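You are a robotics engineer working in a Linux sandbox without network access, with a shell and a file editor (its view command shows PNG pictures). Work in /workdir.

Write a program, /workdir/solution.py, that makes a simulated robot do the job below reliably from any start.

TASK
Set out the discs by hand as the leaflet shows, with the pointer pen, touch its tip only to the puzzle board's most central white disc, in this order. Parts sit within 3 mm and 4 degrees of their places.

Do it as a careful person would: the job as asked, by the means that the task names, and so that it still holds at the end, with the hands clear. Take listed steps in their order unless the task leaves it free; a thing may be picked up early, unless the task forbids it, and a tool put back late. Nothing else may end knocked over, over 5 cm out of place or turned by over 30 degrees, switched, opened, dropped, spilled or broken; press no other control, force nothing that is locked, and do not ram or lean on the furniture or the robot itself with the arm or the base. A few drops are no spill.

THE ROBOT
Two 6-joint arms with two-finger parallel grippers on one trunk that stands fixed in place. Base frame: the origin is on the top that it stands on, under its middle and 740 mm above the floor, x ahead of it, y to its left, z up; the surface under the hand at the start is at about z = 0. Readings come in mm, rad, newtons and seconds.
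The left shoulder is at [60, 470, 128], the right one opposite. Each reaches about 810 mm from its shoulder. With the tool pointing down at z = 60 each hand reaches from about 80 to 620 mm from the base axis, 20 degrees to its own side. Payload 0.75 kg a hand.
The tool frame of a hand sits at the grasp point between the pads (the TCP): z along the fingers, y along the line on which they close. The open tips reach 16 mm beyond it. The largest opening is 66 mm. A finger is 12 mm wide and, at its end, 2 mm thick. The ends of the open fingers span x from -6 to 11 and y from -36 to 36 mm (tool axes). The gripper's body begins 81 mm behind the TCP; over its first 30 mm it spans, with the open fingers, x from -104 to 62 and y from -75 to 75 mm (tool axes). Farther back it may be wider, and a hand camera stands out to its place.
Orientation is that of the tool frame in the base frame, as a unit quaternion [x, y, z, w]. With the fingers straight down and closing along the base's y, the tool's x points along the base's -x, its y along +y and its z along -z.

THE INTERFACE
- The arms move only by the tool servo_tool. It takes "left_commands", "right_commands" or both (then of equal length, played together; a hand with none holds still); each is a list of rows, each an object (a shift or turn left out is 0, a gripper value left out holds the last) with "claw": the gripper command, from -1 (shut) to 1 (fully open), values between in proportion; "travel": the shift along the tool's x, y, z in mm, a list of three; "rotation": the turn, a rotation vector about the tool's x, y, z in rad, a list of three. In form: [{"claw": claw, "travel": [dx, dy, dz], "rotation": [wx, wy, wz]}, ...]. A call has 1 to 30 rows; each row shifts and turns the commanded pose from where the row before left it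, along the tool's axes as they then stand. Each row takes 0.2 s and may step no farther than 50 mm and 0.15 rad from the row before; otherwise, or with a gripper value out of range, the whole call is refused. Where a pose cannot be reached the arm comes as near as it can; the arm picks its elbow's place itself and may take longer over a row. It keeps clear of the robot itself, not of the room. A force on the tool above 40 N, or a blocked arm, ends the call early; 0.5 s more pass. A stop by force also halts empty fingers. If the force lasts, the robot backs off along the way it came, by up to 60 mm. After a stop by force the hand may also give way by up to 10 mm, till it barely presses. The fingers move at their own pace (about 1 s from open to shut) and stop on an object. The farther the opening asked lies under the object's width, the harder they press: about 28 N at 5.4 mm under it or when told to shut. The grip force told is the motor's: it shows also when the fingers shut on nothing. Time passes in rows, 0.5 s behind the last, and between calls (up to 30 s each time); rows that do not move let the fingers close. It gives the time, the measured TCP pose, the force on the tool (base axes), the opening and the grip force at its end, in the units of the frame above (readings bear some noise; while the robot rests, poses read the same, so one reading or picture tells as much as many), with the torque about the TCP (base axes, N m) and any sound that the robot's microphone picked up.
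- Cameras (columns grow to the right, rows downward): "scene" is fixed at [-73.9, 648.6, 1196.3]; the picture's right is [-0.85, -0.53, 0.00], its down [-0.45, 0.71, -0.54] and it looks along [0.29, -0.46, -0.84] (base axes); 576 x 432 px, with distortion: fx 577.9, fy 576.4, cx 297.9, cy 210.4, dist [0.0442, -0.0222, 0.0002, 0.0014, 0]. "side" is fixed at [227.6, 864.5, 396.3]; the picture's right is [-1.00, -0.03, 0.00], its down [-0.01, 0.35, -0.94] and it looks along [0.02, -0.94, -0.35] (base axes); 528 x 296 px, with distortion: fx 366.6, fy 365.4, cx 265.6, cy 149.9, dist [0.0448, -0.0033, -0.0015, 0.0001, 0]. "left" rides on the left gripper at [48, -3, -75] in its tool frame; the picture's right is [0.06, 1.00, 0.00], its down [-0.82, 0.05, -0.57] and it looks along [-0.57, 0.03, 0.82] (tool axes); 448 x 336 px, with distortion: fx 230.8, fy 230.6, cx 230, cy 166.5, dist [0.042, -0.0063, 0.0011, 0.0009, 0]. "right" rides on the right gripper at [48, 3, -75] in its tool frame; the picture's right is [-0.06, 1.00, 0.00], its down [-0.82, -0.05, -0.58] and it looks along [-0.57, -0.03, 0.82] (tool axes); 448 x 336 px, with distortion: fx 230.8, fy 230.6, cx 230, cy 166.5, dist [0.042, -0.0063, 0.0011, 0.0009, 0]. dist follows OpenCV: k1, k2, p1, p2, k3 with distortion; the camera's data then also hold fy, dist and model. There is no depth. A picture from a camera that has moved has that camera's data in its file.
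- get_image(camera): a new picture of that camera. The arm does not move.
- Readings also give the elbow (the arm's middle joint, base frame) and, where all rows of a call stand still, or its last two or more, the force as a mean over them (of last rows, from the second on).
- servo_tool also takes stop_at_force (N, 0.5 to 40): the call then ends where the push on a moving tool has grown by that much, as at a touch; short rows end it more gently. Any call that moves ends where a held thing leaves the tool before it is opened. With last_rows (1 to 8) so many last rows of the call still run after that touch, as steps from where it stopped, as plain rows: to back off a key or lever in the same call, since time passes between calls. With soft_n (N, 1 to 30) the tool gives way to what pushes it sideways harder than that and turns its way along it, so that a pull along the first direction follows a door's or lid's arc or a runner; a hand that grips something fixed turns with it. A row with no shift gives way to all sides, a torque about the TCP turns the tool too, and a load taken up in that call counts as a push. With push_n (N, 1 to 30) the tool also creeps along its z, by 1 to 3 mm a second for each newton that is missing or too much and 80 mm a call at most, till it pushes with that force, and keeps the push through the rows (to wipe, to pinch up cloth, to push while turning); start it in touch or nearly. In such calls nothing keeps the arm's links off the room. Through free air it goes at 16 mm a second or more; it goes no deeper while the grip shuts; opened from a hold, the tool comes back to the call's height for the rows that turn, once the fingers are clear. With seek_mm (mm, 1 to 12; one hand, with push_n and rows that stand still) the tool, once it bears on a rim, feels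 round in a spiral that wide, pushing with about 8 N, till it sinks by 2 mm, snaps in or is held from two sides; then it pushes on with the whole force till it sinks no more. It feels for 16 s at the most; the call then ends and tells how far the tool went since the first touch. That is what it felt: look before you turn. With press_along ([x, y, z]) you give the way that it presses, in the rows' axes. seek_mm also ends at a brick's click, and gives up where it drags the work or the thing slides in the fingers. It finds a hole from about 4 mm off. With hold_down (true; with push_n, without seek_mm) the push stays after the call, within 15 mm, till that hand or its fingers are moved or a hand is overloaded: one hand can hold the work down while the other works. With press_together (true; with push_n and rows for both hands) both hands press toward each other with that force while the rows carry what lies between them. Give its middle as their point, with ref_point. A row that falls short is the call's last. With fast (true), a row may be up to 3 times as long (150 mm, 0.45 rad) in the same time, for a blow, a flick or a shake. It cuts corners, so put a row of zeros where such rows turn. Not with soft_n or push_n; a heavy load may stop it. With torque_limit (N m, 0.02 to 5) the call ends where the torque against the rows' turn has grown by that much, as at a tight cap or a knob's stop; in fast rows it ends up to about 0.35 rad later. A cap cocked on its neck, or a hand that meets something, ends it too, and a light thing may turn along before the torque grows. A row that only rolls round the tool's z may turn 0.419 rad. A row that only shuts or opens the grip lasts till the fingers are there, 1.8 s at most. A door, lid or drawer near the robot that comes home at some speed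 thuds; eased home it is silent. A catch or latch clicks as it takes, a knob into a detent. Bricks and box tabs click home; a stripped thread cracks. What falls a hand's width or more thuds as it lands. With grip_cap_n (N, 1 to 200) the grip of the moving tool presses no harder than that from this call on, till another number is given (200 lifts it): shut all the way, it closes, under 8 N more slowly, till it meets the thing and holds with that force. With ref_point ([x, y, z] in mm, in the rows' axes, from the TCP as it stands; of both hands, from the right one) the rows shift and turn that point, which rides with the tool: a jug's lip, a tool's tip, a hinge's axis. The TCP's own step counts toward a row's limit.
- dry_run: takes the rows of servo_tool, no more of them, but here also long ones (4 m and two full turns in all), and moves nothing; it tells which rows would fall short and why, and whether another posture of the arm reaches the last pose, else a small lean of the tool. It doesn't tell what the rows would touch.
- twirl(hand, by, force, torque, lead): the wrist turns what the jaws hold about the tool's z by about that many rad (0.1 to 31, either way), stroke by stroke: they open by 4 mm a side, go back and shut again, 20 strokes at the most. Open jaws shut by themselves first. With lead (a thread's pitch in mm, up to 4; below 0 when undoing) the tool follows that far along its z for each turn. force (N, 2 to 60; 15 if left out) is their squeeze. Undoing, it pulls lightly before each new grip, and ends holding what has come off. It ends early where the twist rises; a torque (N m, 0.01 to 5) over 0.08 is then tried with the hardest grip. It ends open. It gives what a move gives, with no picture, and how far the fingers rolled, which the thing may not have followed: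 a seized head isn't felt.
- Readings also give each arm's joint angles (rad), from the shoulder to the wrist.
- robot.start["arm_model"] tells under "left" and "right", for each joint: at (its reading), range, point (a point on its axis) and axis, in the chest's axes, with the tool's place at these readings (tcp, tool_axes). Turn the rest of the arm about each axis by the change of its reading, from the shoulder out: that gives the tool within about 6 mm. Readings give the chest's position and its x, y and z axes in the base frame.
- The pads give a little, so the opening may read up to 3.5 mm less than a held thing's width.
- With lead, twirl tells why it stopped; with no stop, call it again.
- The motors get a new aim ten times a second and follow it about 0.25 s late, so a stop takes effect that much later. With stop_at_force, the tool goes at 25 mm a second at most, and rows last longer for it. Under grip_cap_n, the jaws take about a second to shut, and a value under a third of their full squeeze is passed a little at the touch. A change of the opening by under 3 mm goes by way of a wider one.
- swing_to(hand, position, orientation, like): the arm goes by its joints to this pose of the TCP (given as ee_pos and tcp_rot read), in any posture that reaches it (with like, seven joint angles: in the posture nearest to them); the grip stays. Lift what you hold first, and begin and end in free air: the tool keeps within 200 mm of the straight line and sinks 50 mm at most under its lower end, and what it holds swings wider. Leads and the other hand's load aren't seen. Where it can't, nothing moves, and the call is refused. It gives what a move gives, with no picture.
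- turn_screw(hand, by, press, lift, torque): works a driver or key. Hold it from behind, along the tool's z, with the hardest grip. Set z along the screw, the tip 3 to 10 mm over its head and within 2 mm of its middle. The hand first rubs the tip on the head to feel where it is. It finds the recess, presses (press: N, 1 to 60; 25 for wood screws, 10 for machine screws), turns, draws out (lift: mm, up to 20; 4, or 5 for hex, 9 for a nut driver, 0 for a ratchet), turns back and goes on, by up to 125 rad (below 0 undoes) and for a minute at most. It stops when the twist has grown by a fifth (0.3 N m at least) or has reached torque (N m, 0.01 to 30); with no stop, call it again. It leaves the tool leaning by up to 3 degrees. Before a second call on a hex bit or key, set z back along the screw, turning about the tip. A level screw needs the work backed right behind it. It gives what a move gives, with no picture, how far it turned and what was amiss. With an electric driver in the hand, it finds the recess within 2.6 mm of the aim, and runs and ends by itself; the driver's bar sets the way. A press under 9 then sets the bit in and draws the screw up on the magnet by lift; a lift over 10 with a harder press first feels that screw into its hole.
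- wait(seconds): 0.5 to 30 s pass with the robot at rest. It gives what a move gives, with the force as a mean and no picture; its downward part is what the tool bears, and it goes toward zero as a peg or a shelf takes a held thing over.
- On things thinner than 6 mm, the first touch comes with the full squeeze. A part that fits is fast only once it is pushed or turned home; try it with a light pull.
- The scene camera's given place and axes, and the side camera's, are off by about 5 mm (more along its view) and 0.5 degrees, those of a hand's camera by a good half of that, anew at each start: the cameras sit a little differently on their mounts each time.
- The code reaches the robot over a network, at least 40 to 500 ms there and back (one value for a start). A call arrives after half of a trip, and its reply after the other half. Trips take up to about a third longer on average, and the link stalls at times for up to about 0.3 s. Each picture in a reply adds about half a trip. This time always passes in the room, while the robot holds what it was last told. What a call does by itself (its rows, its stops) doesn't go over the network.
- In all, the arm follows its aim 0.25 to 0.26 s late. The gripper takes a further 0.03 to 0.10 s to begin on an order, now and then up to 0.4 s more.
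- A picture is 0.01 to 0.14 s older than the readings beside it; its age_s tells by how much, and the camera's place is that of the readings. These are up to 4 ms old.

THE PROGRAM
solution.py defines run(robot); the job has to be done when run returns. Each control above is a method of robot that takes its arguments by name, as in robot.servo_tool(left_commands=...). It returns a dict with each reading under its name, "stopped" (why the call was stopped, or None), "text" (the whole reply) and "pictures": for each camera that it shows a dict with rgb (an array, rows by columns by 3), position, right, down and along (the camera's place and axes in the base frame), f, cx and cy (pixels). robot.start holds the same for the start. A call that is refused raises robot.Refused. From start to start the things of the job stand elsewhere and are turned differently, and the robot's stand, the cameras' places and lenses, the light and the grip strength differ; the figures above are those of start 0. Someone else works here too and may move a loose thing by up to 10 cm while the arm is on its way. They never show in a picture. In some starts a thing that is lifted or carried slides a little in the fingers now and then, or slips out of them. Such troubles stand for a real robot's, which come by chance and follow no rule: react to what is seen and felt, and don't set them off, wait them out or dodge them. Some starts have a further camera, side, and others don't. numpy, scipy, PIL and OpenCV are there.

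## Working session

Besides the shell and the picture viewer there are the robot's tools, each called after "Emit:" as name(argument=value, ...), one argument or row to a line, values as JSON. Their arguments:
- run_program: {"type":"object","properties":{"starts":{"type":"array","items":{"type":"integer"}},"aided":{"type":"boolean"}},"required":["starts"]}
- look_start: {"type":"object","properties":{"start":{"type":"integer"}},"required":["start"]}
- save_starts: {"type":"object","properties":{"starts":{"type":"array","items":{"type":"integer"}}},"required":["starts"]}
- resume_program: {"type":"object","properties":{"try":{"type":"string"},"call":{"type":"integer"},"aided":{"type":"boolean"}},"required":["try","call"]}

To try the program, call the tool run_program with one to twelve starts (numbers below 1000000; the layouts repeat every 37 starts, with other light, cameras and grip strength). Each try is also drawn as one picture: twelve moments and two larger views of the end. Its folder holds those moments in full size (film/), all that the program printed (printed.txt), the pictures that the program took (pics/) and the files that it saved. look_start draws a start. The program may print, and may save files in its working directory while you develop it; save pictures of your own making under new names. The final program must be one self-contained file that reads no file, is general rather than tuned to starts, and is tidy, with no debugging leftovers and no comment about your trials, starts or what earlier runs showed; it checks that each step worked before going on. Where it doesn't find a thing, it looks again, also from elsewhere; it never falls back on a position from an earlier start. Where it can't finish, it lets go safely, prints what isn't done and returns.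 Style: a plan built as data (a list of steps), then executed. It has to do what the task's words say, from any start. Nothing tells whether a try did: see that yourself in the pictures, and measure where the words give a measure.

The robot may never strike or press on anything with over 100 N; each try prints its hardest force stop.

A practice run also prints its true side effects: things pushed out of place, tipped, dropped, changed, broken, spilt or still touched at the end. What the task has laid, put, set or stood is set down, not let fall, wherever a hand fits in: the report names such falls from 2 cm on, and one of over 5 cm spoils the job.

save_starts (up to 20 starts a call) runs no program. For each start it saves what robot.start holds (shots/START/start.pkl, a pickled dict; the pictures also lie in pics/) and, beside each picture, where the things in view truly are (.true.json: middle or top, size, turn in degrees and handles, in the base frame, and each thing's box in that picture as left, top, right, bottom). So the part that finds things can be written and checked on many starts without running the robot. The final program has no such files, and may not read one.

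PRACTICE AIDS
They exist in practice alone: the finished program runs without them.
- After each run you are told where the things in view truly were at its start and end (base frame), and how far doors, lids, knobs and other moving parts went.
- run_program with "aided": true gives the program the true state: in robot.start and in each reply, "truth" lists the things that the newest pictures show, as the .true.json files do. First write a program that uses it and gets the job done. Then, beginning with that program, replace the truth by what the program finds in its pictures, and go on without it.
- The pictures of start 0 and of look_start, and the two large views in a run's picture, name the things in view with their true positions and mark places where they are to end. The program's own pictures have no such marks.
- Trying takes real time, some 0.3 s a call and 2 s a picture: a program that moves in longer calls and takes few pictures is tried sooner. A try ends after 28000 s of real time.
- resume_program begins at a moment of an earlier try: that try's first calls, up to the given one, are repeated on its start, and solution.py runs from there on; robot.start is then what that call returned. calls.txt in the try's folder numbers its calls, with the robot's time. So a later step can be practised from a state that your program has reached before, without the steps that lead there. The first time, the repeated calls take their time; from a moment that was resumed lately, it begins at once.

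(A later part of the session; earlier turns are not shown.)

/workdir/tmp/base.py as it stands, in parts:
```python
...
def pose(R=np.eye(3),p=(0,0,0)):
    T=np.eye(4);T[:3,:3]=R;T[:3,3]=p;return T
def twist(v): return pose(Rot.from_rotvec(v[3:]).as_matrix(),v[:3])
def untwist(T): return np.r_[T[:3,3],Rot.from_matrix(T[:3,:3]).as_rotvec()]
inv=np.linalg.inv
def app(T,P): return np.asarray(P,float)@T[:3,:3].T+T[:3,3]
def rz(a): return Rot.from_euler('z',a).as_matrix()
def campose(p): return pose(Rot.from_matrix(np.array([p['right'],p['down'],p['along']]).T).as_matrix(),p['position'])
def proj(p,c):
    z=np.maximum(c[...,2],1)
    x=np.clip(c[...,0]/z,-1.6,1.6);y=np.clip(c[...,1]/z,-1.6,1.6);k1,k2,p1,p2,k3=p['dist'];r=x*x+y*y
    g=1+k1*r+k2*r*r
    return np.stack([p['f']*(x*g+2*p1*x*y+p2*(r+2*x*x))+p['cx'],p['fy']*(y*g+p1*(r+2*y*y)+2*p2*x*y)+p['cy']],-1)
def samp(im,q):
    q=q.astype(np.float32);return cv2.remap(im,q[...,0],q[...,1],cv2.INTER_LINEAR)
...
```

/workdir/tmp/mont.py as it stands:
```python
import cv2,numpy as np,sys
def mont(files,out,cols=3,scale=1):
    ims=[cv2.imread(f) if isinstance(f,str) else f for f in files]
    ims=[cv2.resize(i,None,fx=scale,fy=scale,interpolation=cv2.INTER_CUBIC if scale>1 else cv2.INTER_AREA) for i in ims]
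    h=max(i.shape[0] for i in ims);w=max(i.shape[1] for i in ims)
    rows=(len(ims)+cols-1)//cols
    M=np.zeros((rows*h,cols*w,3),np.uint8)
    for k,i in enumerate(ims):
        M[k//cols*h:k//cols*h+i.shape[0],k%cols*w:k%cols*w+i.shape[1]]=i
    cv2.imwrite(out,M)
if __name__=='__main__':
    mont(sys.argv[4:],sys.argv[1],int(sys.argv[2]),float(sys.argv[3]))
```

```bash
cd /workdir; cat > tmp/grid.py <<'E'
from base import *
PITCH=54.
def masks(p):
    a=cv2.GaussianBlur(p['rgb'].astype(np.float32),(0,0),0.7)
    g=a[...,1]
    cl=cv2.morphologyEx(a,cv2.MORPH_CLOSE,cv2.getStructuringElement(cv2.MORPH_ELLIPSE,(9,9)))
    cl2=cv2.GaussianBlur(cl,(0,0),1.)
    green=(cl2[...,1]-cl2[...,0]>0.25*cl2[...,1]+4)&(cl2[...,1]>0.9*cl2[...,2])
    core=cv2.erode(green.astype(np.uint8),np.ones((5,5),np.uint8))
    ridge=(cl[...,1]-g)/(cl[...,1]+10)*core
    return green,ridge.astype(np.float32),core
def rays(p,uv):
    K=np.array([[p['f'],0,p['cx']],[0,p['fy'],p['cy']],[0,0,1]])
    n=cv2.undistortPoints(np.asarray(uv,np.float64).reshape(-1,1,2),K,np.array(p['dist'],float))[:,0]
    return np.c_[n,np.ones(len(n))]
def lock(p,T):
    green,ridge,core=masks(p)
    v,u=np.nonzero(ridge>0.1);k=max(1,len(u)//2500);u=u[::k];v=v[::k]
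    if len(u)<100:return T
    d0=rays(p,np.c_[u,v])@T[:3,:3].T
    best=(-1,)
    A=np.radians(np.arange(-7.5,7.6,1.5))
    for w in np.stack(np.meshgrid(A,A,A),-1).reshape(-1,3):
        R=Rot.from_rotvec(w).as_matrix();d=d0@R.T;s=d[:,:2]/np.maximum(-d[:,2:],.05)
        for dz in(-12,-6,0,6,12):
            xy=T[:2,3]+s*(T[2,3]+dz);b=(xy%PITCH//3).astype(int)
            H=np.array([np.bincount(b[:,i],minlength=18) for i in(0,1)]);H=H+np.roll(H,1,1)
            sc=H.max(1).prod()
            if sc>best[0]:best=(sc,R,dz,H.argmax(1)*3.)
    sc,R,dz,o=best
    T1=pose(R@T[:3,:3],T[:3,3]+np.r_[-((o+27)%54-27),dz])
    v,u=np.nonzero(core[::4,::4]);d=rays(p,np.c_[u,v]*4)@T1[:3,:3].T;xy=T1[:2,3]+d[:,:2]/np.maximum(-d[:,2:],.05)*T1[2,3]
    sh=max([np.array([i,j])*54. for i in(0,-1,1) for j in(0,-1,1)],key=lambda s:(np.abs(xy+s).max(1)<163).sum()-np.linalg.norm(T1[:2,3]+s-T[:2,3]))
    T1[:2,3]+=sh
    return T1
SEG=[];NRM=[]
for k in range(-2,3):
    for c in np.arange(-162+13.5,162,27):
        t=c+np.linspace(-10,10,11)
        SEG.append(np.c_[np.full(11,k*PITCH),t,0*t]);NRM.append((1,0,0))
        SEG.append(np.c_[t,np.full(11,k*PITCH),0*t]);NRM.append((0,1,0))
SEG=np.array(SEG);NRM=np.array(NRM,float)
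def refine(p,T,spans=(10,4,2.5,2.5)):
    green,ridge,core=masks(p)
    for span in spans:
        off=np.arange(-span,span+.01,.25)
        P=SEG[:,None]+off[None,:,None,None]*NRM[:,None,None]
        q=proj(p,app(inv(T),P))
        r=samp(ridge,q.reshape(len(SEG),-1,2)).reshape(P.shape[:3])
        prof=np.minimum(r,np.quantile(r,.25,axis=2)[...,None]*1.5).mean(2)
        k=prof.argmax(1);pk=prof.max(1)
        w=np.clip(prof-.5*pk[:,None],0,None)*(np.abs(off[None]-off[k][:,None])<2.1)
        o=(w*off).sum(1)/(w.sum(1)+1e-9)
        ok=(pk>.06)&(k>0)&(k<len(off)-1)
        if ok.sum()<10:return T,0,9
        X=SEG[ok,5]+o[ok,None]*NRM[ok];c=app(inv(T),X);n=NRM[ok];lv=(SEG[ok,5]*n).sum(1)
        q0=proj(p,c);qn=proj(p,app(inv(T),X+n))-q0;qt=proj(p,app(inv(T),X+n[:,[1,0,2]]))-q0
        sc=np.abs(qn[:,0]*qt[:,1]-qn[:,1]*qt[:,0])/np.linalg.norm(qt,axis=1)
        def res(v):
            T2=T@twist(v);d=c@T2[:3,:3].T;Y=T2[:3,3]-d*(T2[2,3]/d[:,2:])
            return ((Y*n).sum(1)-lv)*sc
        s=least_squares(res,np.zeros(6),loss='cauchy',f_scale=span/8,x_scale=[1,1,1,.005,.005,.005])
        T=T@twist(s.x)
    inl=np.abs(s.fun)<.6
    return T,inl.sum(),np.sqrt(np.mean(s.fun[inl]**2)) if inl.any() else 9
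if __name__=='__main__':
  import sys
  for s in (0,6,32,7):
    st,L,M=pickle.load(open(f'runs/005_start{s}/log.pkl','rb'))
    b=[t for t in st['truth'] if t['name']=='puzzle board'][0]
    B=pose(rz(np.radians(b['yaw'])),np.array(b['centre'])+(0,0,9))
    out=[]
    for i,(c,r,g) in enumerate(L):
        if c not in('left','right'):continue
        p=g['pictures'][c];T0=inv(B)@campose(p)
        T,n,e=refine(p,lock(p,T0))
        tool=pose(Rot.from_quat(r[c+'_tcp_rot']).as_matrix(),r[c+'_ee_pos'])
        tt=B@T@inv(campose(p))@tool
        if s in(6,):print(s,i,c,n,round(e,2),tt[:3,3]-tool[:3,3],np.degrees(Rot.from_matrix(tt[:3,:3]@tool[:3,:3].T).as_rotvec()),r[c+'_joint angles'])
        out.append((i,c,T,n,e))
    print(s,[int(o[3]) for o in out])
    pickle.dump((B,out),open(f'tmp/fit{s}.pkl','wb'))
E
time python3 tmp/grid.py
```

```text
0 [55, 49, 29, 29, 80, 62, 44, 26, 35, 31, 21, 32, 61, 76, 76, 35, 13, 33, 37, 29, 35, 33, 43, 38, 39, 29, 97, 57, 0, 0, 40, 44, 45, 54, 42, 40, 56, 47, 12, 69, 47, 24, 17, 37, 15, 32, 31, 31, 28, 0, 19, 49]
6 2 left 57 0.11 [-22.62  -0.79   7.04] [-2.44  3.36 -0.3 ] [0.956, 0.066, 0.0, 1.314, -0.002, 1.756, 0.012]
6 3 left 47 0.14 [-13.05   8.59   6.7 ] [-2.16  3.56 -0.16] [0.956, 0.49, 0.0, 0.878, 0.0, 2.03, 0.002]
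6 4 left 28 0.16 [-11.6  -44.53   6.51] [-2.38  3.41 -0.22] [0.956, 0.496, 0.0, 0.873, 0.0, 2.035, 0.002]
6 5 left 28 0.14 [-11.42 -44.65   6.38] [-2.36  3.46 -0.2 ] [0.955, 0.496, 0.0, 0.871, 0.0, 2.035, 0.002]
6 6 left 40 0.03 [ -3.74 -17.16   7.27] [-2.54  3.12  0.63] [0.953, 0.284, 0.0, 1.295, 0.002, 1.564, 0.693]
6 7 left 60 0.06 [-3.72  1.92  7.14] [-2.69  2.88  1.91] [0.888, 0.421, 0.0, 1.468, -0.002, 1.239, 0.012]
6 8 left 41 0.05 [-2.92  4.24  6.78] [-2.22  3.43  1.15] [1.007, 0.625, 0.0, 1.079, 0.0, 1.436, -0.777]
6 9 left 17 0.21 [46.56  5.46  8.73] [-1.    5.51 -0.01] [0.997, 0.574, 0.0, 1.171, -0.002, 1.403, -1.562]
6 10 left 33 0.05 [-2.58  4.13  6.57] [-2.19  2.93  2.18] [0.922, 0.195, 0.0, 1.759, -0.002, 1.189, -2.258]
6 11 left 30 0.03 [38.33  7.1   6.39] [-1.83  2.99  1.72] [1.007, 0.431, 0.0, 1.408, -0.002, 1.155, -2.876]
6 12 left 25 0.16 [ 46.05 -38.28   7.79] [-1.75  2.95  2.12] [1.042, 0.344, 0.0, 1.599, -0.007, 1.145, -2.876]
6 13 left 28 0.03 [35.82  8.11  6.01] [-1.79  2.74  2.15] [0.986, 0.084, 0.0, 1.852, -0.003, 0.883, -2.875]
6 14 left 58 0.1 [-1.92  5.35  6.94] [-2.39  3.29  1.08] [0.934, 0.621, 0.0, 1.063, -0.005, 1.452, -1.58]
6 15 left 70 0.07 [-4.97  1.8   6.58] [-2.14  3.29  1.65] [1.052, 0.29, 0.0, 1.532, -0.003, 1.325, -0.002]
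6 16 left 76 0.07 [-3.44  1.02  6.53] [-2.08  3.2   1.63] [1.054, 0.394, 0.0, 1.424, -0.003, 1.321, 0.784]
6 17 left 67 0.08 [-0.88  1.01  6.84] [-2.38  2.95  1.11] [0.956, 0.499, 0.0, 1.197, 0.0, 1.44, 1.569]
6 18 left 31 0.05 [  0.97 -52.4    6.39] [-2.13  2.78  2.23] [0.97, 0.204, 0.0, 1.761, -0.003, 1.176, 2.271]
6 19 left 30 0.08 [  1.73 -34.14   7.01] [-2.27  2.9   1.56] [0.908, 0.429, 0.0, 1.372, -0.002, 1.309, 2.88]
6 20 left 33 0.09 [  2.26 -32.92   6.65] [-2.01  2.98  1.6 ] [0.974, 0.464, 0.0, 1.339, -0.002, 1.223, 2.883]
6 21 left 31 0.18 [ -6.79 -40.55   7.99] [-2.03  3.05  1.71] [0.974, 0.466, 0.0, 1.335, -0.003, 1.22, 2.883]
6 22 left 55 0.04 [1.11 4.41 6.75] [-1.99  2.91  1.56] [0.974, 0.468, 0.0, 1.332, -0.002, 1.227, 2.885]
6 23 left 52 0.07 [1.02 4.35 6.72] [-1.98  2.94  1.59] [0.974, 0.468, 0.0, 1.332, -0.003, 1.227, 2.885]
6 24 left 22 0.06 [  2.16 -32.57   6.47] [-1.98  2.95  1.59] [0.974, 0.468, 0.0, 1.33, -0.005, 1.225, 2.885]
6 25 left 21 0.02 [  2.45 -39.22   6.79] [-2.04  2.92  1.6 ] [0.974, 0.468, 0.0, 1.33, 0.0, 1.225, 2.885]
6 26 left 35 0.08 [  2.57 -32.96   6.68] [-2.01  2.95  1.6 ] [0.974, 0.469, 0.0, 1.33, -0.005, 1.223, 2.885]
6 27 left 43 0.17 [-47.57   7.37   7.9 ] [-2.28  3.13  0.31] [0.955, 0.29, 0.0, 1.206, 0.002, 1.665, 1.056]
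6 28 right 52 0.09 [16.38 16.5  -1.54] [-2.82 -6.42 -0.92] [1.093, 0.084, 0.0, 1.292, -0.003, 1.773, 0.009]
6 29 right 49 0.13 [14.19 17.79 -2.  ] [-3.15 -6.47 -0.98] [1.098, 0.511, 0.0, 0.846, -0.005, 2.051, 0.003]
6 30 right 10 0.1 [ 72.11  47.74 -14.56] [-1.98  0.88 -1.06] [1.096, 0.513, 0.0, 0.843, -0.003, 2.047, 0.003]
6 31 right 10 0.11 [ 73.09  48.33 -14.99] [-2.16  1.19 -1.09] [1.096, 0.513, 0.0, 0.843, -0.003, 2.047, 0.003]
6 32 right 46 0.15 [16.93 15.85 -1.75] [-2.7  -6.16  0.3 ] [1.094, 0.3, 0.0, 1.278, -0.007, 1.58, -0.689]
6 33 right 73 0.07 [ 2.92  5.64 -3.69] [-2.71 -6.2  -0.76] [1.164, 0.864, 0.0, 0.571, -0.005, 1.714, -0.009]
6 34 right 44 0.09 [ 1.99  5.13 -3.02] [-3.28 -6.01  0.24] [1.059, 0.857, 0.0, 0.73, -0.005, 1.569, 0.777]
6 35 right 56 0.07 [ 2.08  5.88 -3.76] [-2.77 -6.15  0.43] [1.157, 0.853, 0.0, 0.763, -0.005, 1.538, 1.564]
6 36 right 20 0.02 [ 0.3  44.9  -3.17] [-3.21 -5.75 -0.7 ] [1.045, 0.852, 0.0, 0.583, -0.003, 1.714, 2.26]
6 37 right 43 0.04 [ 1.3   8.33 -3.74] [-2.35 -5.82  1.18] [1.194, 0.611, 0.0, 1.115, -0.005, 1.234, 2.876]
6 38 right 60 0.05 [-0.73  8.61 -3.67] [-2.48 -5.6   0.52] [1.143, 0.834, 0.0, 0.785, -0.007, 1.218, 2.878]
6 39 right 47 0.08 [ 0.18  8.4  -2.8 ] [-3.07 -5.45  0.49] [1.03, 0.843, 0.0, 0.77, -0.003, 1.258, 2.878]
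6 40 right 41 0.1 [ 1.64  6.17 -3.31] [-3.44 -5.84 -0.02] [1.03, 0.841, 0.0, 0.707, 0.003, 1.599, 1.578]
6 41 right 44 0.19 [  4.28 -31.17  -4.17] [-2.6  -6.4  -0.52] [1.185, 0.859, 0.0, 0.613, -0.007, 1.676, 0.0]
6 42 right 76 0.06 [ 3.43  6.12 -3.19] [-3.24 -5.98 -0.85] [1.051, 0.86, 0.0, 0.56, -0.005, 1.731, -0.782]
6 43 right 51 0.04 [ 4.15  7.31 -4.11] [-2.64 -6.26 -0.58] [1.15, 0.855, 0.0, 0.613, -0.005, 1.688, -1.567]
6 44 right 21 0.08 [42.13  8.05 -2.75] [-3.17 -5.96  1.11] [1.049, 0.749, 0.0, 0.97, -0.005, 1.44, -2.264]
6 45 right 42 0.03 [-0.52  8.98 -2.48] [-2.34 -5.23  2.42] [1.126, 0.457, 0.0, 1.464, -0.009, 0.874, -2.868]
6 46 right 37 0.11 [54.06 10.51 -2.2 ] [-2.35 -5.32  2.4 ] [1.127, 0.49, 0.0, 1.435, -0.005, 0.923, -2.875]
6 47 right 34 0.08 [ 0.13  8.59 -2.26] [-2.35 -5.34  2.39] [1.127, 0.49, 0.0, 1.431, -0.005, 0.927, -2.875]
6 48 right 34 0.05 [ 0.12  8.63 -2.38] [-2.34 -5.32  2.39] [1.127, 0.492, 0.0, 1.429, -0.012, 0.922, -2.873]
6 49 right 34 0.06 [ 0.08  8.65 -2.43] [-2.33 -5.33  2.39] [1.127, 0.492, 0.0, 1.429, -0.012, 0.922, -2.873]
6 50 right 29 0.04 [ 0.05  8.71 -2.39] [-2.33 -5.34  2.39] [1.127, 0.492, 0.0, 1.428, -0.012, 0.922, -2.873]
6 51 right 24 0.08 [-0.06  8.54 -2.53] [-2.2  -5.46  2.38] [1.127, 0.492, 0.0, 1.428, -0.012, 0.922, -2.873]
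6 52 right 38 0.04 [53.98 10.78 -2.42] [-2.34 -5.3   2.41] [1.127, 0.494, 0.0, 1.428, -0.012, 0.92, -2.873]
6 53 right 50 0.13 [ 6.46 22.68 -1.71] [-2.76 -6.17 -0.12] [1.098, 0.3, 0.0, 1.192, -0.005, 1.674, -1.051]
6 [57, 47, 28, 28, 40, 60, 41, 17, 33, 30, 25, 28, 58, 70, 76, 67, 31, 30, 33, 31, 55, 52, 22, 21, 35, 43, 52, 49, 10, 10, 46, 73, 44, 56, 20, 43, 60, 47, 41, 44, 76, 51, 21, 42, 37, 34, 34, 34, 29, 24, 38, 50]
32 [49, 47, 34, 34, 82, 59, 45, 48, 39, 58, 39, 45, 54, 72, 71, 65, 36, 59, 38, 32, 55, 56, 52, 41, 68, 84, 54, 68, 14, 14, 45, 33, 44, 58, 55, 41, 56, 45, 41, 35, 35, 49, 20, 36, 30, 32, 30, 29, 24, 21, 30, 44]
7 [50, 48, 19, 21, 92, 55, 48, 24, 15, 58, 18, 59, 62, 67, 72, 66, 16, 30, 63, 60, 62, 54, 48, 34, 62, 39, 55, 53, 0, 0, 41, 38, 48, 55, 43, 40, 60, 47, 18, 33, 82, 47, 20, 21, 35, 34, 33, 33, 29, 26, 38, 46]
real	3m2.059s
user	3m1.470s
sys	0m0.775s
```

```bash
cd /workdir; cat > tmp/cal.py <<'E'
from grid import *
J=[0,1,3,4,5,6]
def fk(m,q,frames=False):
    T=pose(p=(0,0,128));ax=[]
    for k,j in enumerate(J):
        a=np.array(m['axis'][j]);p=np.array(m['point'][j]);R=Rot.from_rotvec(a*(q[k]-m['at'][j])).as_matrix()
        ax.append((T[:3,:3]@a,app(T,p)))
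        T=T@pose(R,p-R@p)
    T=T@pose(Rot.from_matrix(np.array(m['tool_axes']).T).as_matrix(),m['tcp'])
    return (T,ax) if frames else T
def tool(r,c): return pose(Rot.from_quat(r[c+'_tcp_rot']).as_matrix(),r[c+'_ee_pos'])
def grav(m,q):
    T,ax=fk(m,q,True)
    ms=[(0.8,(ax[1][1]*.3+ax[2][1]*.7),1),(.75,(ax[2][1]*.45+ax[4][1]*.55),2),(.12,ax[4][1]*.6+ax[5][1]*.4,4),(.65,app(T,(-8,0,-95)),5)]
    return np.array([sum(np.cross(p-ax[k][1],(0,0,-9.81*w))@ax[k][0] for w,p,l in ms if l>=k) for k in range(6)])/1000
if __name__=='__main__':
 for s in (0,6,32,7):
    st,L,M=pickle.load(open(f'runs/005_start{s}/log.pkl','rb'))
    B,out=pickle.load(open(f'tmp/fit{s}.pkl','rb'))
    ALL={}
    for h in('left','right'):
        m=st['arm_model'][h]
        D=[]
        for i,c,T,n,e in out:
            if c!=h:continue
            r=L[i][1];p=L[i][2]['pictures'][c];q=np.array(r[c+'_joint angles'])[J]
            D.append([q,campose(p),T,n,p,tool(r,c),i])
        print(s,h,'fk err',np.abs([dg(untwist(inv(d[5])@fk(m,d[0]))) for d in D]).max(0))
        X=twist(np.median([untwist(inv(d[5])@d[1]) for d in D],0))
        def pred(v,d): return inv(B@twist(np.r_[v[12:14],0,0,0,v[14]]))@fk(m,d[0]+v[:6])@inv(fk(m,d[0]))@d[1]@twist(v[6:12])
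        def res(v):
            return np.r_[np.concatenate([untwist(inv(pred(v,d))@d[2])*[1,1,1,150,150,150]*(d[3]>thr) for d in D]),v[12:]*[1,1,100]]
        v=np.zeros(15)
        for thr,fs in((38,3),(20,1)):
            v=least_squares(res,v,loss='cauchy',f_scale=fs).x
            for d in D:d[2],d[3],e=refine(d[4],pred(v,d),(5,3,2.5))
        print('  off',np.degrees(v[:6]),'mount',dg(v[6:12]),v[12:]*[1,1,57])
        E=np.array([dg(untwist(inv(pred(v,d)@inv(X))@d[2]@inv(X))) for d in D])
        print('  n',[int(d[3]) for d in D]);print('  res sd',E.std(0))
        if s==6 and h=='right':
            for d,e in zip(D,E):print('     ',d[0],e)
        ALL[h]=(v,X,[(d[0],d[1],d[2],d[3],d[5],d[6]) for d in D])
    pickle.dump((B,ALL),open(f'tmp/cal{s}.pkl','wb'))
E
time python3 tmp/cal.py
```

```text
0 left fk err [0.54 0.56 0.86 0.12 0.18 0.14]
  off [-0.43  0.08 -0.24  0.42  1.4  -5.2 ] mount [-6.04 -1.21  2.08  0.1   4.49 -5.92] [-0.72 -0.68  0.39]
  n [105, 97, 62, 62, 80, 62, 44, 51, 35, 54, 39, 57, 61, 76, 76, 68, 30, 53, 64, 61, 55, 53, 44, 38, 65, 76]
  res sd [0.32 0.25 0.16 0.03 0.03 0.03]
0 right fk err [0.65 0.56 0.87 0.18 0.2  0.13]
  off [ -0.41   1.51  -1.5    1.27   0.57 -79.01] mount [ 44.22  37.66  17.2   -0.3  -44.79  63.72] [ 0.24 -0.14 -0.05]
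  n [96, 83, 0, 0, 56, 45, 24, 26, 42, 40, 56, 47, 17, 42, 47, 42, 33, 37, 35, 32, 31, 31, 28, 24, 35, 50]
  res sd [3.59 3.15 1.31 0.09 0.11 0.05]
6 left fk err [0.68 0.47 0.89 0.15 0.16 0.14]
  off [ -1.49  -0.4    0.36   3.94   0.09 -21.51] mount [-19.07   5.35  -2.29  -0.06  11.75 -16.93] [ 1.89  0.32 -0.05]
  n [104, 97, 54, 54, 82, 60, 41, 49, 33, 59, 40, 58, 58, 70, 76, 67, 31, 54, 64, 61, 55, 52, 39, 41, 63, 81]
  res sd [0.34 0.24 0.27 0.05 0.08 0.06]
6 right fk err [0.49 0.73 0.64 0.13 0.17 0.08]
  off [  2.12   0.98  -0.2   -6.77  -0.68 -23.5 ] mount [ 20.51   4.88  -0.93   0.04 -14.67  20.81] [ 5.11 -0.06  0.14]
  n [92, 101, 19, 19, 90, 73, 44, 56, 48, 43, 60, 47, 41, 68, 76, 51, 36, 42, 37, 34, 34, 34, 29, 24, 38, 88]
  res sd [0.57 0.86 0.36 0.09 0.09 0.13]
      [ 1.09  0.08  1.29 -0.    1.77  0.01] [ 0.05  2.84  0.36  0.1  -0.01 -0.32]
      [ 1.1   0.51  0.85 -0.01  2.05  0.  ] [ 0.55  1.77 -0.09  0.06  0.05 -0.23]
      [ 1.1   0.51  0.84 -0.    2.05  0.  ] [ 0.44  1.79 -0.26  0.11  0.08 -0.24]
      [ 1.1   0.51  0.84 -0.    2.05  0.  ] [ 0.5   1.73 -0.22  0.1   0.07 -0.25]
      [ 1.09  0.3   1.28 -0.01  1.58 -0.69] [-1.15  1.41 -0.17  0.13  0.08 -0.16]
      [ 1.16  0.86  0.57 -0.01  1.71 -0.01] [ 0.19  0.05  0.18  0.02  0.14 -0.05]
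      [ 1.06  0.86  0.73 -0.01  1.57  0.78] [ 0.43 -0.72 -0.5   0.07 -0.03 -0.01]
      [ 1.16  0.85  0.76 -0.01  1.54  1.56] [-0.36 -0.5   0.15  0.19  0.01 -0.02]
      [ 1.04  0.85  0.58 -0.    1.71  2.26] [ 0.46 -0.74 -0.6   0.07 -0.08 -0.04]
      [ 1.19  0.61  1.11 -0.01  1.23  2.88] [-0.5  -0.48  0.81  0.01 -0.21  0.01]
      [ 1.14  0.83  0.79 -0.01  1.22  2.88] [ 0.39 -0.04  0.16  0.05 -0.08  0.03]
      [ 1.03  0.84  0.77 -0.    1.26  2.88] [ 0.57  0.04 -0.67 -0.02  0.01 -0.02]
      [1.03 0.84 0.71 0.   1.6  1.58] [ 0.23 -0.35 -0.55  0.01 -0.04 -0.03]
      [ 1.19  0.86  0.61 -0.01  1.68  0.  ] [ 0.19  0.18  0.27 -0.07  0.18 -0.03]
      [ 1.05  0.86  0.56 -0.01  1.73 -0.78] [-0.45  0.56 -0.3   0.01 -0.03 -0.05]
      [ 1.15  0.85  0.61 -0.01  1.69 -1.57] [-0.59 -0.1   0.66 -0.02 -0.   -0.  ]
      [ 1.05  0.75  0.97 -0.01  1.44 -2.26] [-0.04 -0.05 -0.43 -0.02  0.03  0.01]
      [ 1.13  0.46  1.46 -0.01  0.87 -2.87] [ 0.29  0.3   0.31 -0.12  0.05  0.1 ]
      [ 1.13  0.49  1.44 -0.01  0.92 -2.88] [ 0.1   0.42 -0.11 -0.11  0.04  0.13]
      [ 1.13  0.49  1.43 -0.01  0.93 -2.88] [-0.02  0.24 -0.07 -0.08  0.03  0.11]
      [ 1.13  0.49  1.43 -0.01  0.92 -2.87] [ 0.09  0.4   0.15 -0.1   0.07  0.12]
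      [ 1.13  0.49  1.43 -0.01  0.92 -2.87] [ 0.11  0.4   0.18 -0.1   0.08  0.12]
      [ 1.13  0.49  1.43 -0.01  0.92 -2.87] [ 0.11  0.18  0.14 -0.09  0.08  0.11]
      [ 1.13  0.49  1.43 -0.01  0.92 -2.87] [-0.06  0.24  0.21 -0.11  0.25  0.11]
      [ 1.13  0.49  1.43 -0.01  0.92 -2.87] [ 0.37  0.26  0.19 -0.12  0.07  0.11]
      [ 1.1   0.3   1.19 -0.01  1.67 -1.05] [-2.05  1.41 -0.11  0.08  0.07 -0.25]
32 left fk err [0.63 0.85 0.66 0.09 0.15 0.11]
  off [ 0.54  0.18 -0.2   1.37 -2.04 -9.89] mount [-8.46 -1.54 -1.91 -0.34  7.06 -9.85] [ 0.17 -4.98 -1.3 ]
  n [90, 97, 65, 65, 82, 59, 45, 48, 39, 58, 39, 57, 54, 72, 72, 65, 36, 59, 64, 59, 55, 56, 52, 41, 68, 84]
  res sd [0.15 0.27 0.16 0.04 0.03 0.03]
32 right fk err [0.69 0.41 0.81 0.11 0.12 0.16]
  off [-0.42  0.44 -0.97  0.35  1.85  2.15] mount [-3.44 -0.28  3.    0.24  3.01 -4.39] [-0.23 -0.25 -0.4 ]
  n [110, 104, 26, 26, 91, 60, 44, 58, 55, 41, 56, 45, 41, 56, 63, 49, 34, 36, 30, 32, 30, 29, 24, 21, 30, 88]
  res sd [0.24 0.28 0.14 0.05 0.05 0.04]
7 left fk err [0.36 0.65 1.03 0.1  0.13 0.16]
  off [ 0.14 -0.08  0.08 -0.54 -2.13 -6.58] mount [-4.63  2.41  1.87  0.24  4.01 -5.16] [ 0.09  6.62 -0.22]
  n [95, 99, 30, 30, 92, 55, 48, 47, 34, 58, 38, 59, 62, 67, 72, 66, 30, 54, 63, 60, 62, 54, 48, 34, 62, 81]
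  res sd [0.12 0.12 0.14 0.02 0.03 0.02]
7 right fk err [0.71 0.51 0.93 0.15 0.24 0.1 ]
  off [ -1.27   0.09  -0.5    1.34   2.75 -11.13] mount [12.81  2.2  -1.42  0.16 -7.31 10.42] [ 3.92 -0.26 -1.28]
  n [43, 107, 12, 12, 72, 76, 48, 55, 43, 40, 60, 47, 40, 68, 82, 47, 36, 39, 35, 34, 33, 33, 29, 26, 38, 71]
  res sd [0.36 0.62 0.4  0.11 0.06 0.07]
real	1m17.796s
user	1m17.284s
sys	0m0.506s
```

```bash
cd /workdir; cat > tmp/r2.py <<'E'
from cal import *
from mont import mont
s=0
st,L,M=pickle.load(open(f'runs/005_start{s}/log.pkl','rb'))
B,ALL=pickle.load(open(f'tmp/cal{s}.pkl','rb'))
ims=[]
for h,k in (('left',5),('left',9),('left',15),('right',9)):
    q,C,T,n,tl,i=ALL[h][2][k];p=L[i][2]['pictures'][h]
    d=T[:3,:3]@np.array([0,0.05,1]);c=T[:3,3]-d*T[2,3]/d[2];c=np.clip(np.floor(c/54)*54+27,-135,135);c[2]=0
    U,V=np.meshgrid(np.arange(-32,32,.16),np.arange(-32,32,.16))
    a=np.arctan2(*(c-T[:3,3])[1::-1])
    P=np.stack([U,V,0*U],-1)@rz(a).T+c
    im=samp(p['rgb'][...,::-1].copy(),proj(p,app(inv(T),P)))
    print(h,k,'dist',np.linalg.norm((c-T[:3,3])[:2]),'h',T[2,3])
    print(' x',[(round(float(U[0,j]),1),int(im[195:205,j,1].mean())) for j in list(range(60,84,3))+list(range(290,345,3))])
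    print(' y',[(round(float(U[0,j]),1),int(im[j,195:205,1].mean())) for j in list(range(60,84,3))+list(range(318,345,3))])
    im=cv2.convertScaleAbs(im,alpha=2)
    for an in np.arange(0,6.28,.2): cv2.circle(im,(int(200+21/.16*np.cos(an)),int(200+21/.16*np.sin(an))),1,(0,0,255),-1)
    ims.append(im)
L=pickle.load(open('runs/004_start0/log.pkl','rb'))
def crop(i,x,y,w):
    return cv2.resize(L[i][2]['pictures'][L[i][0]]['rgb'][y:y+w,x:x+w,::-1],(400,400),interpolation=cv2.INTER_CUBIC)
ims+=[crop(27,180,20,115),crop(29,170,15,110),crop(28,180,70,115),crop(30,170,5,115),crop(27,305,35,60),crop(11,130,275,55),crop(27,110,110,60),crop(27,300,100,60)]
mont(ims,'tmp/m.png',4)
E
python3 tmp/r2.py
```

```text
left 5 dist 117.01210966859482 h 143.6251108514133
 x [(-22.4, 109), (-21.9, 108), (-21.4, 105), (-21.0, 93), (-20.5, 71), (-20.0, 56), (-19.5, 51), (-19.0, 52), (14.4, 66), (14.9, 67), (15.4, 67), (15.8, 63), (16.3, 57), (16.8, 52), (17.3, 50), (17.8, 48), (18.2, 48), (18.7, 48), (19.2, 50), (19.7, 55), (20.2, 65), (20.6, 86), (21.1, 105), (21.6, 109), (22.1, 109), (22.6, 110), (23.0, 111)]
 y [(-22.4, 112), (-21.9, 113), (-21.4, 114), (-21.0, 98), (-20.5, 75), (-20.0, 56), (-19.5, 48), (-19.0, 46), (18.9, 31), (19.4, 25), (19.8, 30), (20.3, 57), (20.8, 93), (21.3, 124), (21.8, 126), (22.2, 127), (22.7, 126)]
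left 9 dist 118.47073170177669 h 158.3345375172788
 x [(-22.4, 111), (-21.9, 108), (-21.4, 106), (-21.0, 96), (-20.5, 82), (-20.0, 74), (-19.5, 69), (-19.0, 68), (14.4, 20), (14.9, 16), (15.4, 14), (15.8, 13), (16.3, 10), (16.8, 7), (17.3, 5), (17.8, 3), (18.2, 2), (18.7, 5), (19.2, 7), (19.7, 23), (20.2, 43), (20.6, 66), (21.1, 94), (21.6, 121), (22.1, 122), (22.6, 121), (23.0, 121)]
 y [(-22.4, 109), (-21.9, 109), (-21.4, 100), (-21.0, 84), (-20.5, 50), (-20.0, 21), (-19.5, 19), (-19.0, 19), (18.9, 56), (19.4, 50), (19.8, 47), (20.3, 73), (20.8, 96), (21.3, 112), (21.8, 119), (22.2, 118), (22.7, 117)]
left 15 dist 160.6963991175711 h 182.62547691192412
 x [(-22.4, 116), (-21.9, 114), (-21.4, 111), (-21.0, 108), (-20.5, 95), (-20.0, 81), (-19.5, 74), (-19.0, 75), (14.4, 71), (14.9, 62), (15.4, 53), (15.8, 44), (16.3, 33), (16.8, 22), (17.3, 11), (17.8, 9), (18.2, 10), (18.7, 11), (19.2, 23), (19.7, 42), (20.2, 61), (20.6, 80), (21.1, 97), (21.6, 114), (22.1, 126), (22.6, 126), (23.0, 125)]
 y [(-22.4, 122), (-21.9, 122), (-21.4, 123), (-21.0, 117), (-20.5, 94), (-20.0, 71), (-19.5, 69), (-19.0, 67), (18.9, 18), (19.4, 21), (19.8, 29), (20.3, 69), (20.8, 109), (21.3, 117), (21.8, 123), (22.2, 123), (22.7, 122)]
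right 9 dist 83.1041310181469 h 160.51200586798694
 x [(-22.4, 141), (-21.9, 142), (-21.4, 138), (-21.0, 128), (-20.5, 77), (-20.0, 47), (-19.5, 45), (-19.0, 50), (14.4, 67), (14.9, 64), (15.4, 62), (15.8, 60), (16.3, 59), (16.8, 58), (17.3, 59), (17.8, 59), (18.2, 58), (18.7, 57), (19.2, 56), (19.7, 62), (20.2, 76), (20.6, 90), (21.1, 104), (21.6, 111), (22.1, 111), (22.6, 111), (23.0, 112)]
 y [(-22.4, 140), (-21.9, 140), (-21.4, 142), (-21.0, 118), (-20.5, 78), (-20.0, 40), (-19.5, 17), (-19.0, 17), (18.9, 67), (19.4, 65), (19.8, 71), (20.3, 85), (20.8, 116), (21.3, 138), (21.8, 137), (22.2, 138), (22.7, 139)]
```

View /workdir/tmp/m.png

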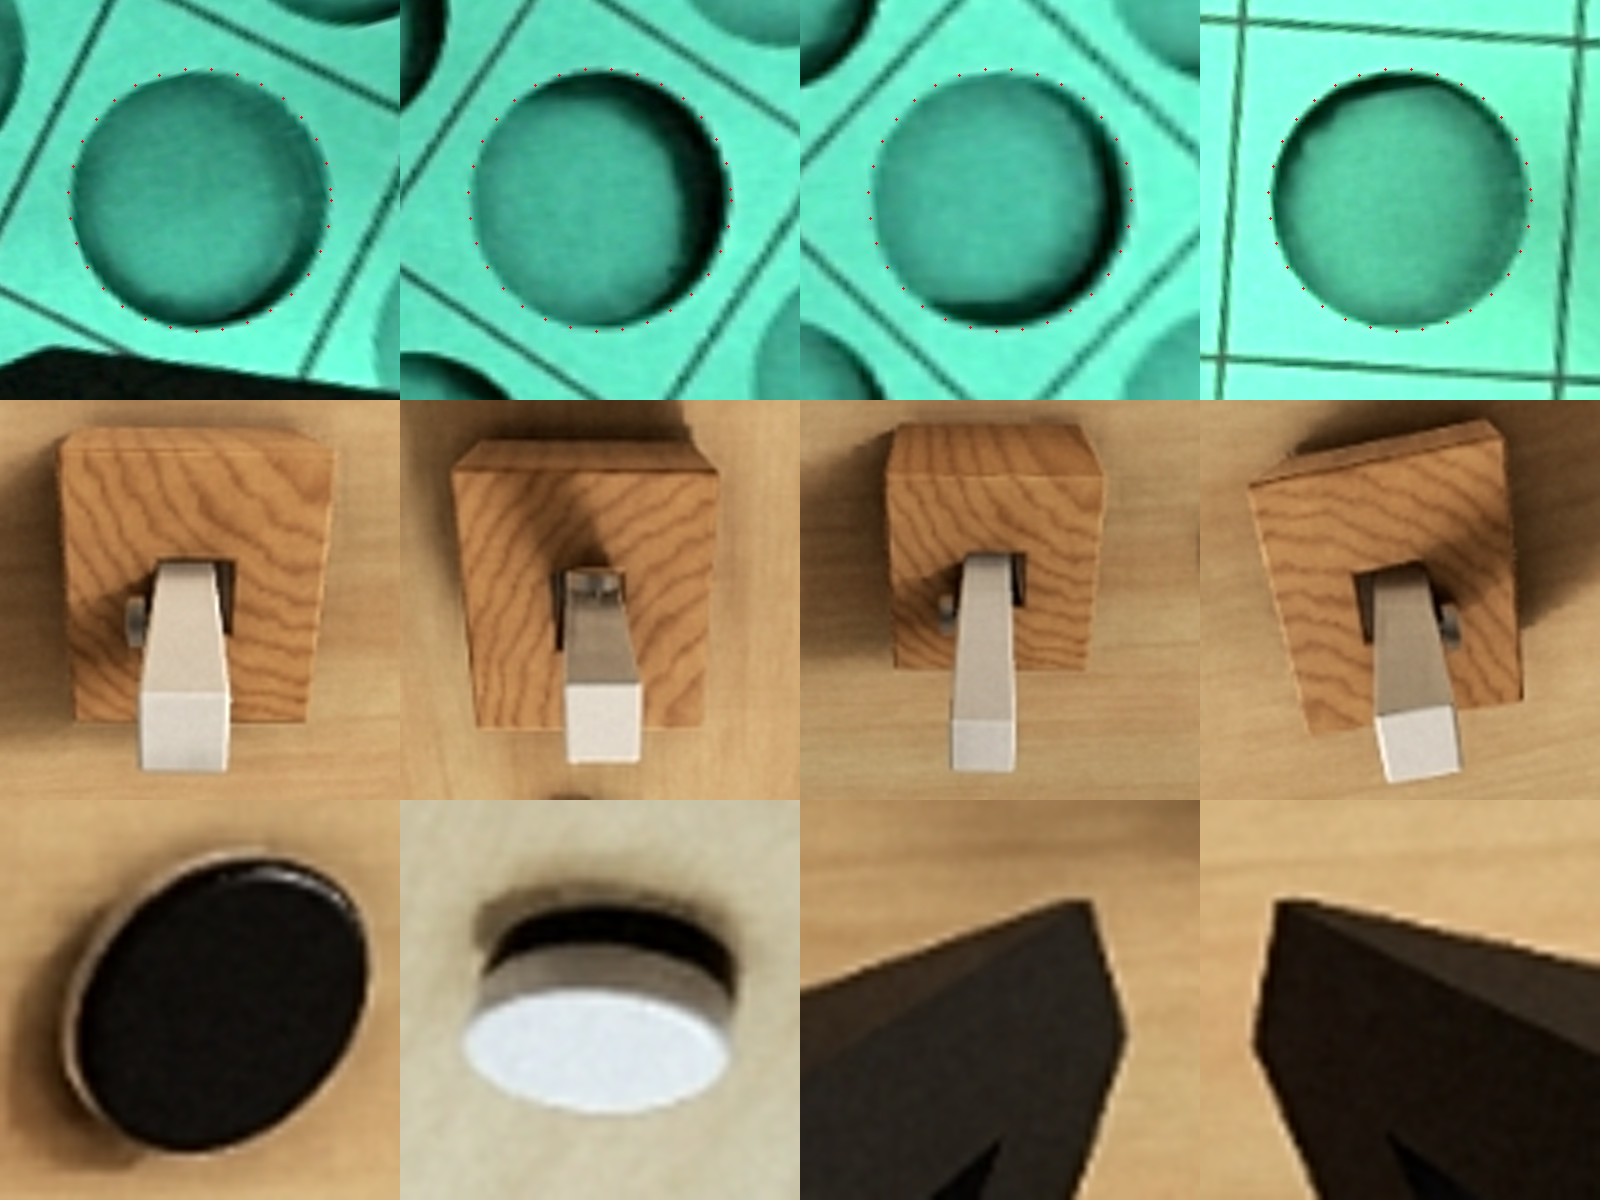

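```bash
cd /workdir; cat > tmp/kin.py <<'E'
from cal import *
def ik(m,T,q):
    q=np.array(q,float)
    for _ in range(30):
        F,ax=fk(m,q,True)
        e=np.r_[T[:3,3]-F[:3,3],200*Rot.from_matrix(T[:3,:3]@F[:3,:3].T).as_rotvec()]
        if np.abs(e).max()<1e-3:break
        Jm=np.array([np.r_[np.cross(a,F[:3,3]-p),200*a] for a,p in ax]).T
        q+=np.linalg.solve(Jm.T@Jm+np.eye(6)*4,Jm.T@e)
    return q
if __name__=='__main__':
  for s in (0,7):
    st,L,M=pickle.load(open(f'runs/005_start{s}/log.pkl','rb'))
    for h in ('left','right'):
        m=st['arm_model'][h]
        T,ax=fk(m,np.zeros(6),True)
        if s==0:print(T,ax)
        qp=None
        for hh,p,R,r in M:
            if hh!=h:continue
            q=ik(m,tool(r,h),np.array(r[h+'_joint angles'])[J]);qc=ik(m,pose(R,p),q)
            if qp is not None and (h=='left')==(s==0): print(s,h,'dq',(1000*(q-qp)).round().astype(int),'cmd-q',(1000*(qc-q)).round().astype(int),'g',grav(m,q)[[1,2,4]],r[h+'_ft_force'])
            qp=q
E
python3 tmp/kin.py
```

```text
[[  1.     0.    -0.   119.45]
 [ -0.     1.    -0.   470.03]
 [  0.     0.     1.   927.78]
 [  0.     0.     0.     1.  ]] [(array([ 0.,  0., -1.]), array([ 60., 470.,  80.])), (array([-0.,  1.,  0.]), array([ 60., 470., 128.])), (array([-0.,  1.,  0.]), array([119.58, 470.03, 428.03])), (array([-0., -0., -1.]), array([119.59, 470.  , 627.97])), (array([-0.,  1.,  0.]), array([119.56, 470.  , 728.03])), (array([-0.,  0., -1.]), array([119.53, 469.97, 832.76]))]
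0 left dq [-1  0 -1  2  1 -3] cmd-q [ 20  -7  -9 -23  -2  17] g [3.05 3.48 0.04] [0.6, -1.2, -1.7]
0 left dq [ 806  333 -388  -16   30 -125] cmd-q [  7  20 -19  -7   7  -5] g [5.1  3.47 0.06] [-2.0, 3.6, -3.6]
0 left dq [   3  432 -450    0  284   -3] cmd-q [ 4  9 -3 -7 -1 -2] g [ 7.27  3.27 -0.13] [-4.0, 6.3, -3.3]
0 left dq [ 0  5 -9  1  1  1] cmd-q [ 4  4  6 -8 -3 -4] g [ 7.29  3.27 -0.13] [-1.8, 3.4, -1.7]
0 left dq [ 0  0 -1  0  0  0] cmd-q [ 4  4  7 -8 -3 -4] g [ 7.29  3.27 -0.13] [-1.2, 2.9, -1.5]
0 left dq [  -1 -217  442   -2 -474  687] cmd-q [ 5 -8  2 -6  1  8] g [6.42 3.51 0.03] [3.9, -5.4, 1.9]
0 left dq [ -66   97  222   -1 -343 -690] cmd-q [-6 23 -4 -5 -1  0] g [6.79 3.36 0.06] [0.7, -1.1, 3.2]
0 left dq [ 127  212 -389   -6  194 -779] cmd-q [ 0  9 -7  0 -2 -7] g [7.93 3.48 0.04] [-2.1, 3.4, -0.5]
0 left dq [ -12  -51   91   -1  -30 -788] cmd-q [ -5 -13   2   1   1  -5] g [ 7.63  3.41 -0.01] [2.6, -4.1, 0.0]
0 left dq [ -80 -371  564    8 -199 -704] cmd-q [-2 -8  8 -7 -4  1] g [ 5.46  3.19 -0.04] [3.5, -4.2, 0.4]
0 left dq [  92  235 -337    0  -49 -608] cmd-q [  6  11 -13  -6   4  -2] g [6.96 3.4  0.06] [-3.2, 4.7, -1.7]
0 left dq [ 33 -84 181  -1  -8  -2] cmd-q [ 2 -9  5 -6  2 -1] g [ 6.34  3.23 -0.01] [2.7, -4.9, -0.4]
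0 left dq [ -64 -263  247    1 -253   -4] cmd-q [ 4 -3  2 -6 -2  3] g [5.04 3.44 0.18] [2.5, -4.2, -0.4]
0 left dq [ -41  534 -767   -7  560 1307] cmd-q [ -6  11 -11   0   0   6] g [7.9  3.45 0.  ] [-4.4, 4.9, -1.2]
0 left dq [ 120 -332  464   -1 -126 1576] cmd-q [ 2 -8  2  2  1  1] g [6.18 3.41 0.05] [2.7, -4.3, -0.6]
0 left dq [   2  103 -104    0   -9  786] cmd-q [  2  18 -18   2   5   0] g [6.73 3.4  0.04] [-1.5, 4.2, -0.5]
0 left dq [-102  121 -250    4  134  784] cmd-q [-4  5 -2 -2 -3  1] g [ 7.39  3.45 -0.  ] [-4.5, 3.9, -0.8]
0 left dq [  10 -299  577    0 -277  692] cmd-q [  7 -11  -1  -2  10   7] g [ 5.51  3.16 -0.03] [2.9, -4.7, -0.9]
0 left dq [ -62  226 -385    1  129  611] cmd-q [-3  5 -9 -4  5  7] g [ 6.93  3.35 -0.03] [-3.8, 3.9, -1.2]
0 left dq [ 67  44 -55   1 -71   6] cmd-q [ 1  1  2 -5 -6  1] g [7.22 3.41 0.03] [-1.7, 3.5, 0.1]
0 left dq [ 0  1 -2 -1 -3  0] cmd-q [ 2  0  4 -4 -4  1] g [7.22 3.42 0.03] [-1.1, 2.9, 0.9]
0 left dq [ 0  0  1  0 -5  2] cmd-q [ 1  0  3 -4  2 -1] g [7.22 3.42 0.04] [-0.5, 0.7, 0.6]
0 left dq [ 0  0 -1  1  9 -2] cmd-q [ 2  0  4 -5 -7  1] g [7.22 3.41 0.03] [-3.0, 3.7, -1.1]
0 left dq [ 0  1 -2  0  1  0] cmd-q [ 2 -1  5 -5 -8  2] g [7.22 3.41 0.03] [-2.7, 3.6, -0.2]
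0 left dq [ 1  0  1 -1 -2  1] cmd-q [ 1  0  5 -4 -6  1] g [7.22 3.42 0.03] [-2.6, 2.9, 0.6]
0 left dq [ 0  0  1  0 -7  0] cmd-q [ 1  0  3 -4  1  0] g [7.23 3.42 0.04] [-0.2, 0.6, 0.0]
0 left dq [  -19  -166  -149     0   451 -1819] cmd-q [  2  -8 -15  -4   7 -12] g [6.42 3.48 0.01] [-0.3, 0.1, -2.1]
0 left dq [-811 -566  500   15   55 -925] cmd-q [ 21   1 -12 -19   6  12] g [3.01 3.49 0.05] [2.2, -0.1, -0.7]
[[   1.     -0.     -0.    119.52]
 [   0.      1.     -0.   -470.06]
 [   0.      0.      1.    927.8 ]
 [   0.      0.      0.      1.  ]] [(array([0., 0., 1.]), array([  60., -470.,   80.])), (array([0., 1., 0.]), array([  60., -470.,  128.])), (array([ 0.,  1., -0.]), array([ 119.54, -469.99,  428.07])), (array([-0., -0.,  1.]), array([ 119.6 , -470.01,  628.05])), (array([0., 1., 0.]), array([ 119.58, -469.98,  728.07])), (array([-0.,  0.,  1.]), array([ 119.52, -469.99,  832.79]))]
7 right dq [ 819  350 -395  -11   46 -140] cmd-q [  2   4  -6   2  -4 -10] g [5.19 3.46 0.05] [-3.0, -5.0, -4.2]
7 right dq [  -4  433 -450    2  280   -4] cmd-q [ 6 -8 10 -1 -9 -6] g [ 7.35  3.26 -0.14] [-4.5, -6.2, -3.1]
7 right dq [ 1  3 -5 -2  3  0] cmd-q [  5 -11  15   1 -12  -6] g [ 7.36  3.26 -0.14] [-4.1, -5.6, -2.4]
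7 right dq [ 0  0 -1  0  1  0] cmd-q [  5 -11  16   1 -13  -6] g [ 7.36  3.26 -0.14] [-3.4, -5.8, -2.9]
7 right dq [  12 -216  436   -3 -472 -697] cmd-q [ -6 -25  19   3 -12  -7] g [6.5  3.51 0.03] [3.8, 5.9, 1.6]
7 right dq [  70  553 -691    1  126  680] cmd-q [  4 -11  19   3 -14  10] g [8.92 3.5  0.05] [-5.3, -9.0, -1.8]
7 right dq [-105   -3  169    1 -154  791] cmd-q [ -5 -31  19   3  -7   4] g [8.91 3.5  0.02] [5.1, 8.6, 0.9]
7 right dq [ 96   2  14   3 -21 780] cmd-q [  5 -26  13   0  -1   9] g [ 8.89  3.47 -0.01] [4.2, 6.7, 0.0]
7 right dq [-114   -4 -182    0  179  701] cmd-q [ -1 -14  21   0 -15   7] g [ 8.82  3.41 -0.04] [-6.9, -7.9, -2.4]
7 right dq [ 151 -244  534   -1 -486  609] cmd-q [  2 -25   7   1  -1   9] g [8.02 3.52 0.09] [3.8, 7.4, -0.1]
7 right dq [ -52  215 -314   -1  -20    3] cmd-q [ -2   3 -11   2   0   6] g [8.96 3.64 0.17] [-4.0, -4.5, -0.7]
7 right dq [-110    2    1   -3   29    5] cmd-q [ -2   2 -10   5   2   0] g [8.95 3.62 0.15] [-6.1, -7.3, -1.0]
7 right dq [    2    12   -92     3   366 -1298] cmd-q [  3 -13   7   2  -6 -10] g [ 8.84  3.47 -0.01] [-1.0, -2.1, -0.2]
7 right dq [  154    24  -110     0    85 -1575] cmd-q [  4 -15  25   1 -20  -5] g [8.95 3.5  0.04] [-2.8, -4.8, -1.0]
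7 right dq [-139    1  -45    1   46 -782] cmd-q [  0 -25  45  -1 -32  -9] g [8.91 3.47 0.03] [-7.2, -8.9, -3.5]
7 right dq [  97    6   51   -2  -51 -791] cmd-q [  6 -33  21   1  -7  -3] g [ 8.91  3.45 -0.01] [6.4, 9.3, 0.6]
7 right dq [ -94 -105  336   -3 -223 -692] cmd-q [ -6 -36  27   4 -18  -9] g [ 8.51  3.4  -0.05] [6.2, 8.2, -0.2]
7 right dq [  75 -303  512    1 -577 -615] cmd-q [  4 -23  10   4  -7  -5] g [7.28 3.46 0.19] [4.7, 6.3, -0.2]
7 right dq [  0  34 -31  -1  44  -3] cmd-q [ 0  2 -5  5 -5 -2] g [7.41 3.43 0.16] [-3.1, -5.7, 0.3]
7 right dq [ 0  0 -2  0  1  0] cmd-q [-1  1 -4  5 -6 -2] g [7.41 3.43 0.16] [-2.0, -5.4, 0.2]
7 right dq [ 0  1 -2  0  1  0] cmd-q [-1  0 -2  5 -6 -2] g [7.42 3.43 0.16] [-3.1, -3.9, -0.1]
7 right dq [ 0  2 -2  0  0  0] cmd-q [-1 -1  0  5 -6 -2] g [7.43 3.43 0.16] [-2.2, -4.0, -0.8]
7 right dq [ 0  1 -1  0  1  0] cmd-q [-1 -2  1  5 -7 -2] g [7.43 3.43 0.16] [-1.4, -1.7, 0.6]
7 right dq [ 0  0 -1  0  0  0] cmd-q [ 0 -3  2  4 -8 -2] g [7.43 3.43 0.16] [-1.2, -1.4, -0.1]
7 right dq [ 0 -1  2  1 -4  0] cmd-q [ 0 -2  0  4 -4 -1] g [7.43 3.43 0.16] [-1.1, -2.5, 0.8]
7 right dq [ -33 -196 -228    0  747 1824] cmd-q [ -5 -18 -10   3   2   7] g [6.46 3.48 0.01] [1.1, 1.0, -2.5]
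7 right dq [-826 -569  496   14   49 1188] cmd-q [  3  -6  -4 -11   7  13] g [3.05 3.49 0.05] [1.3, -0.4, 1.8]
```

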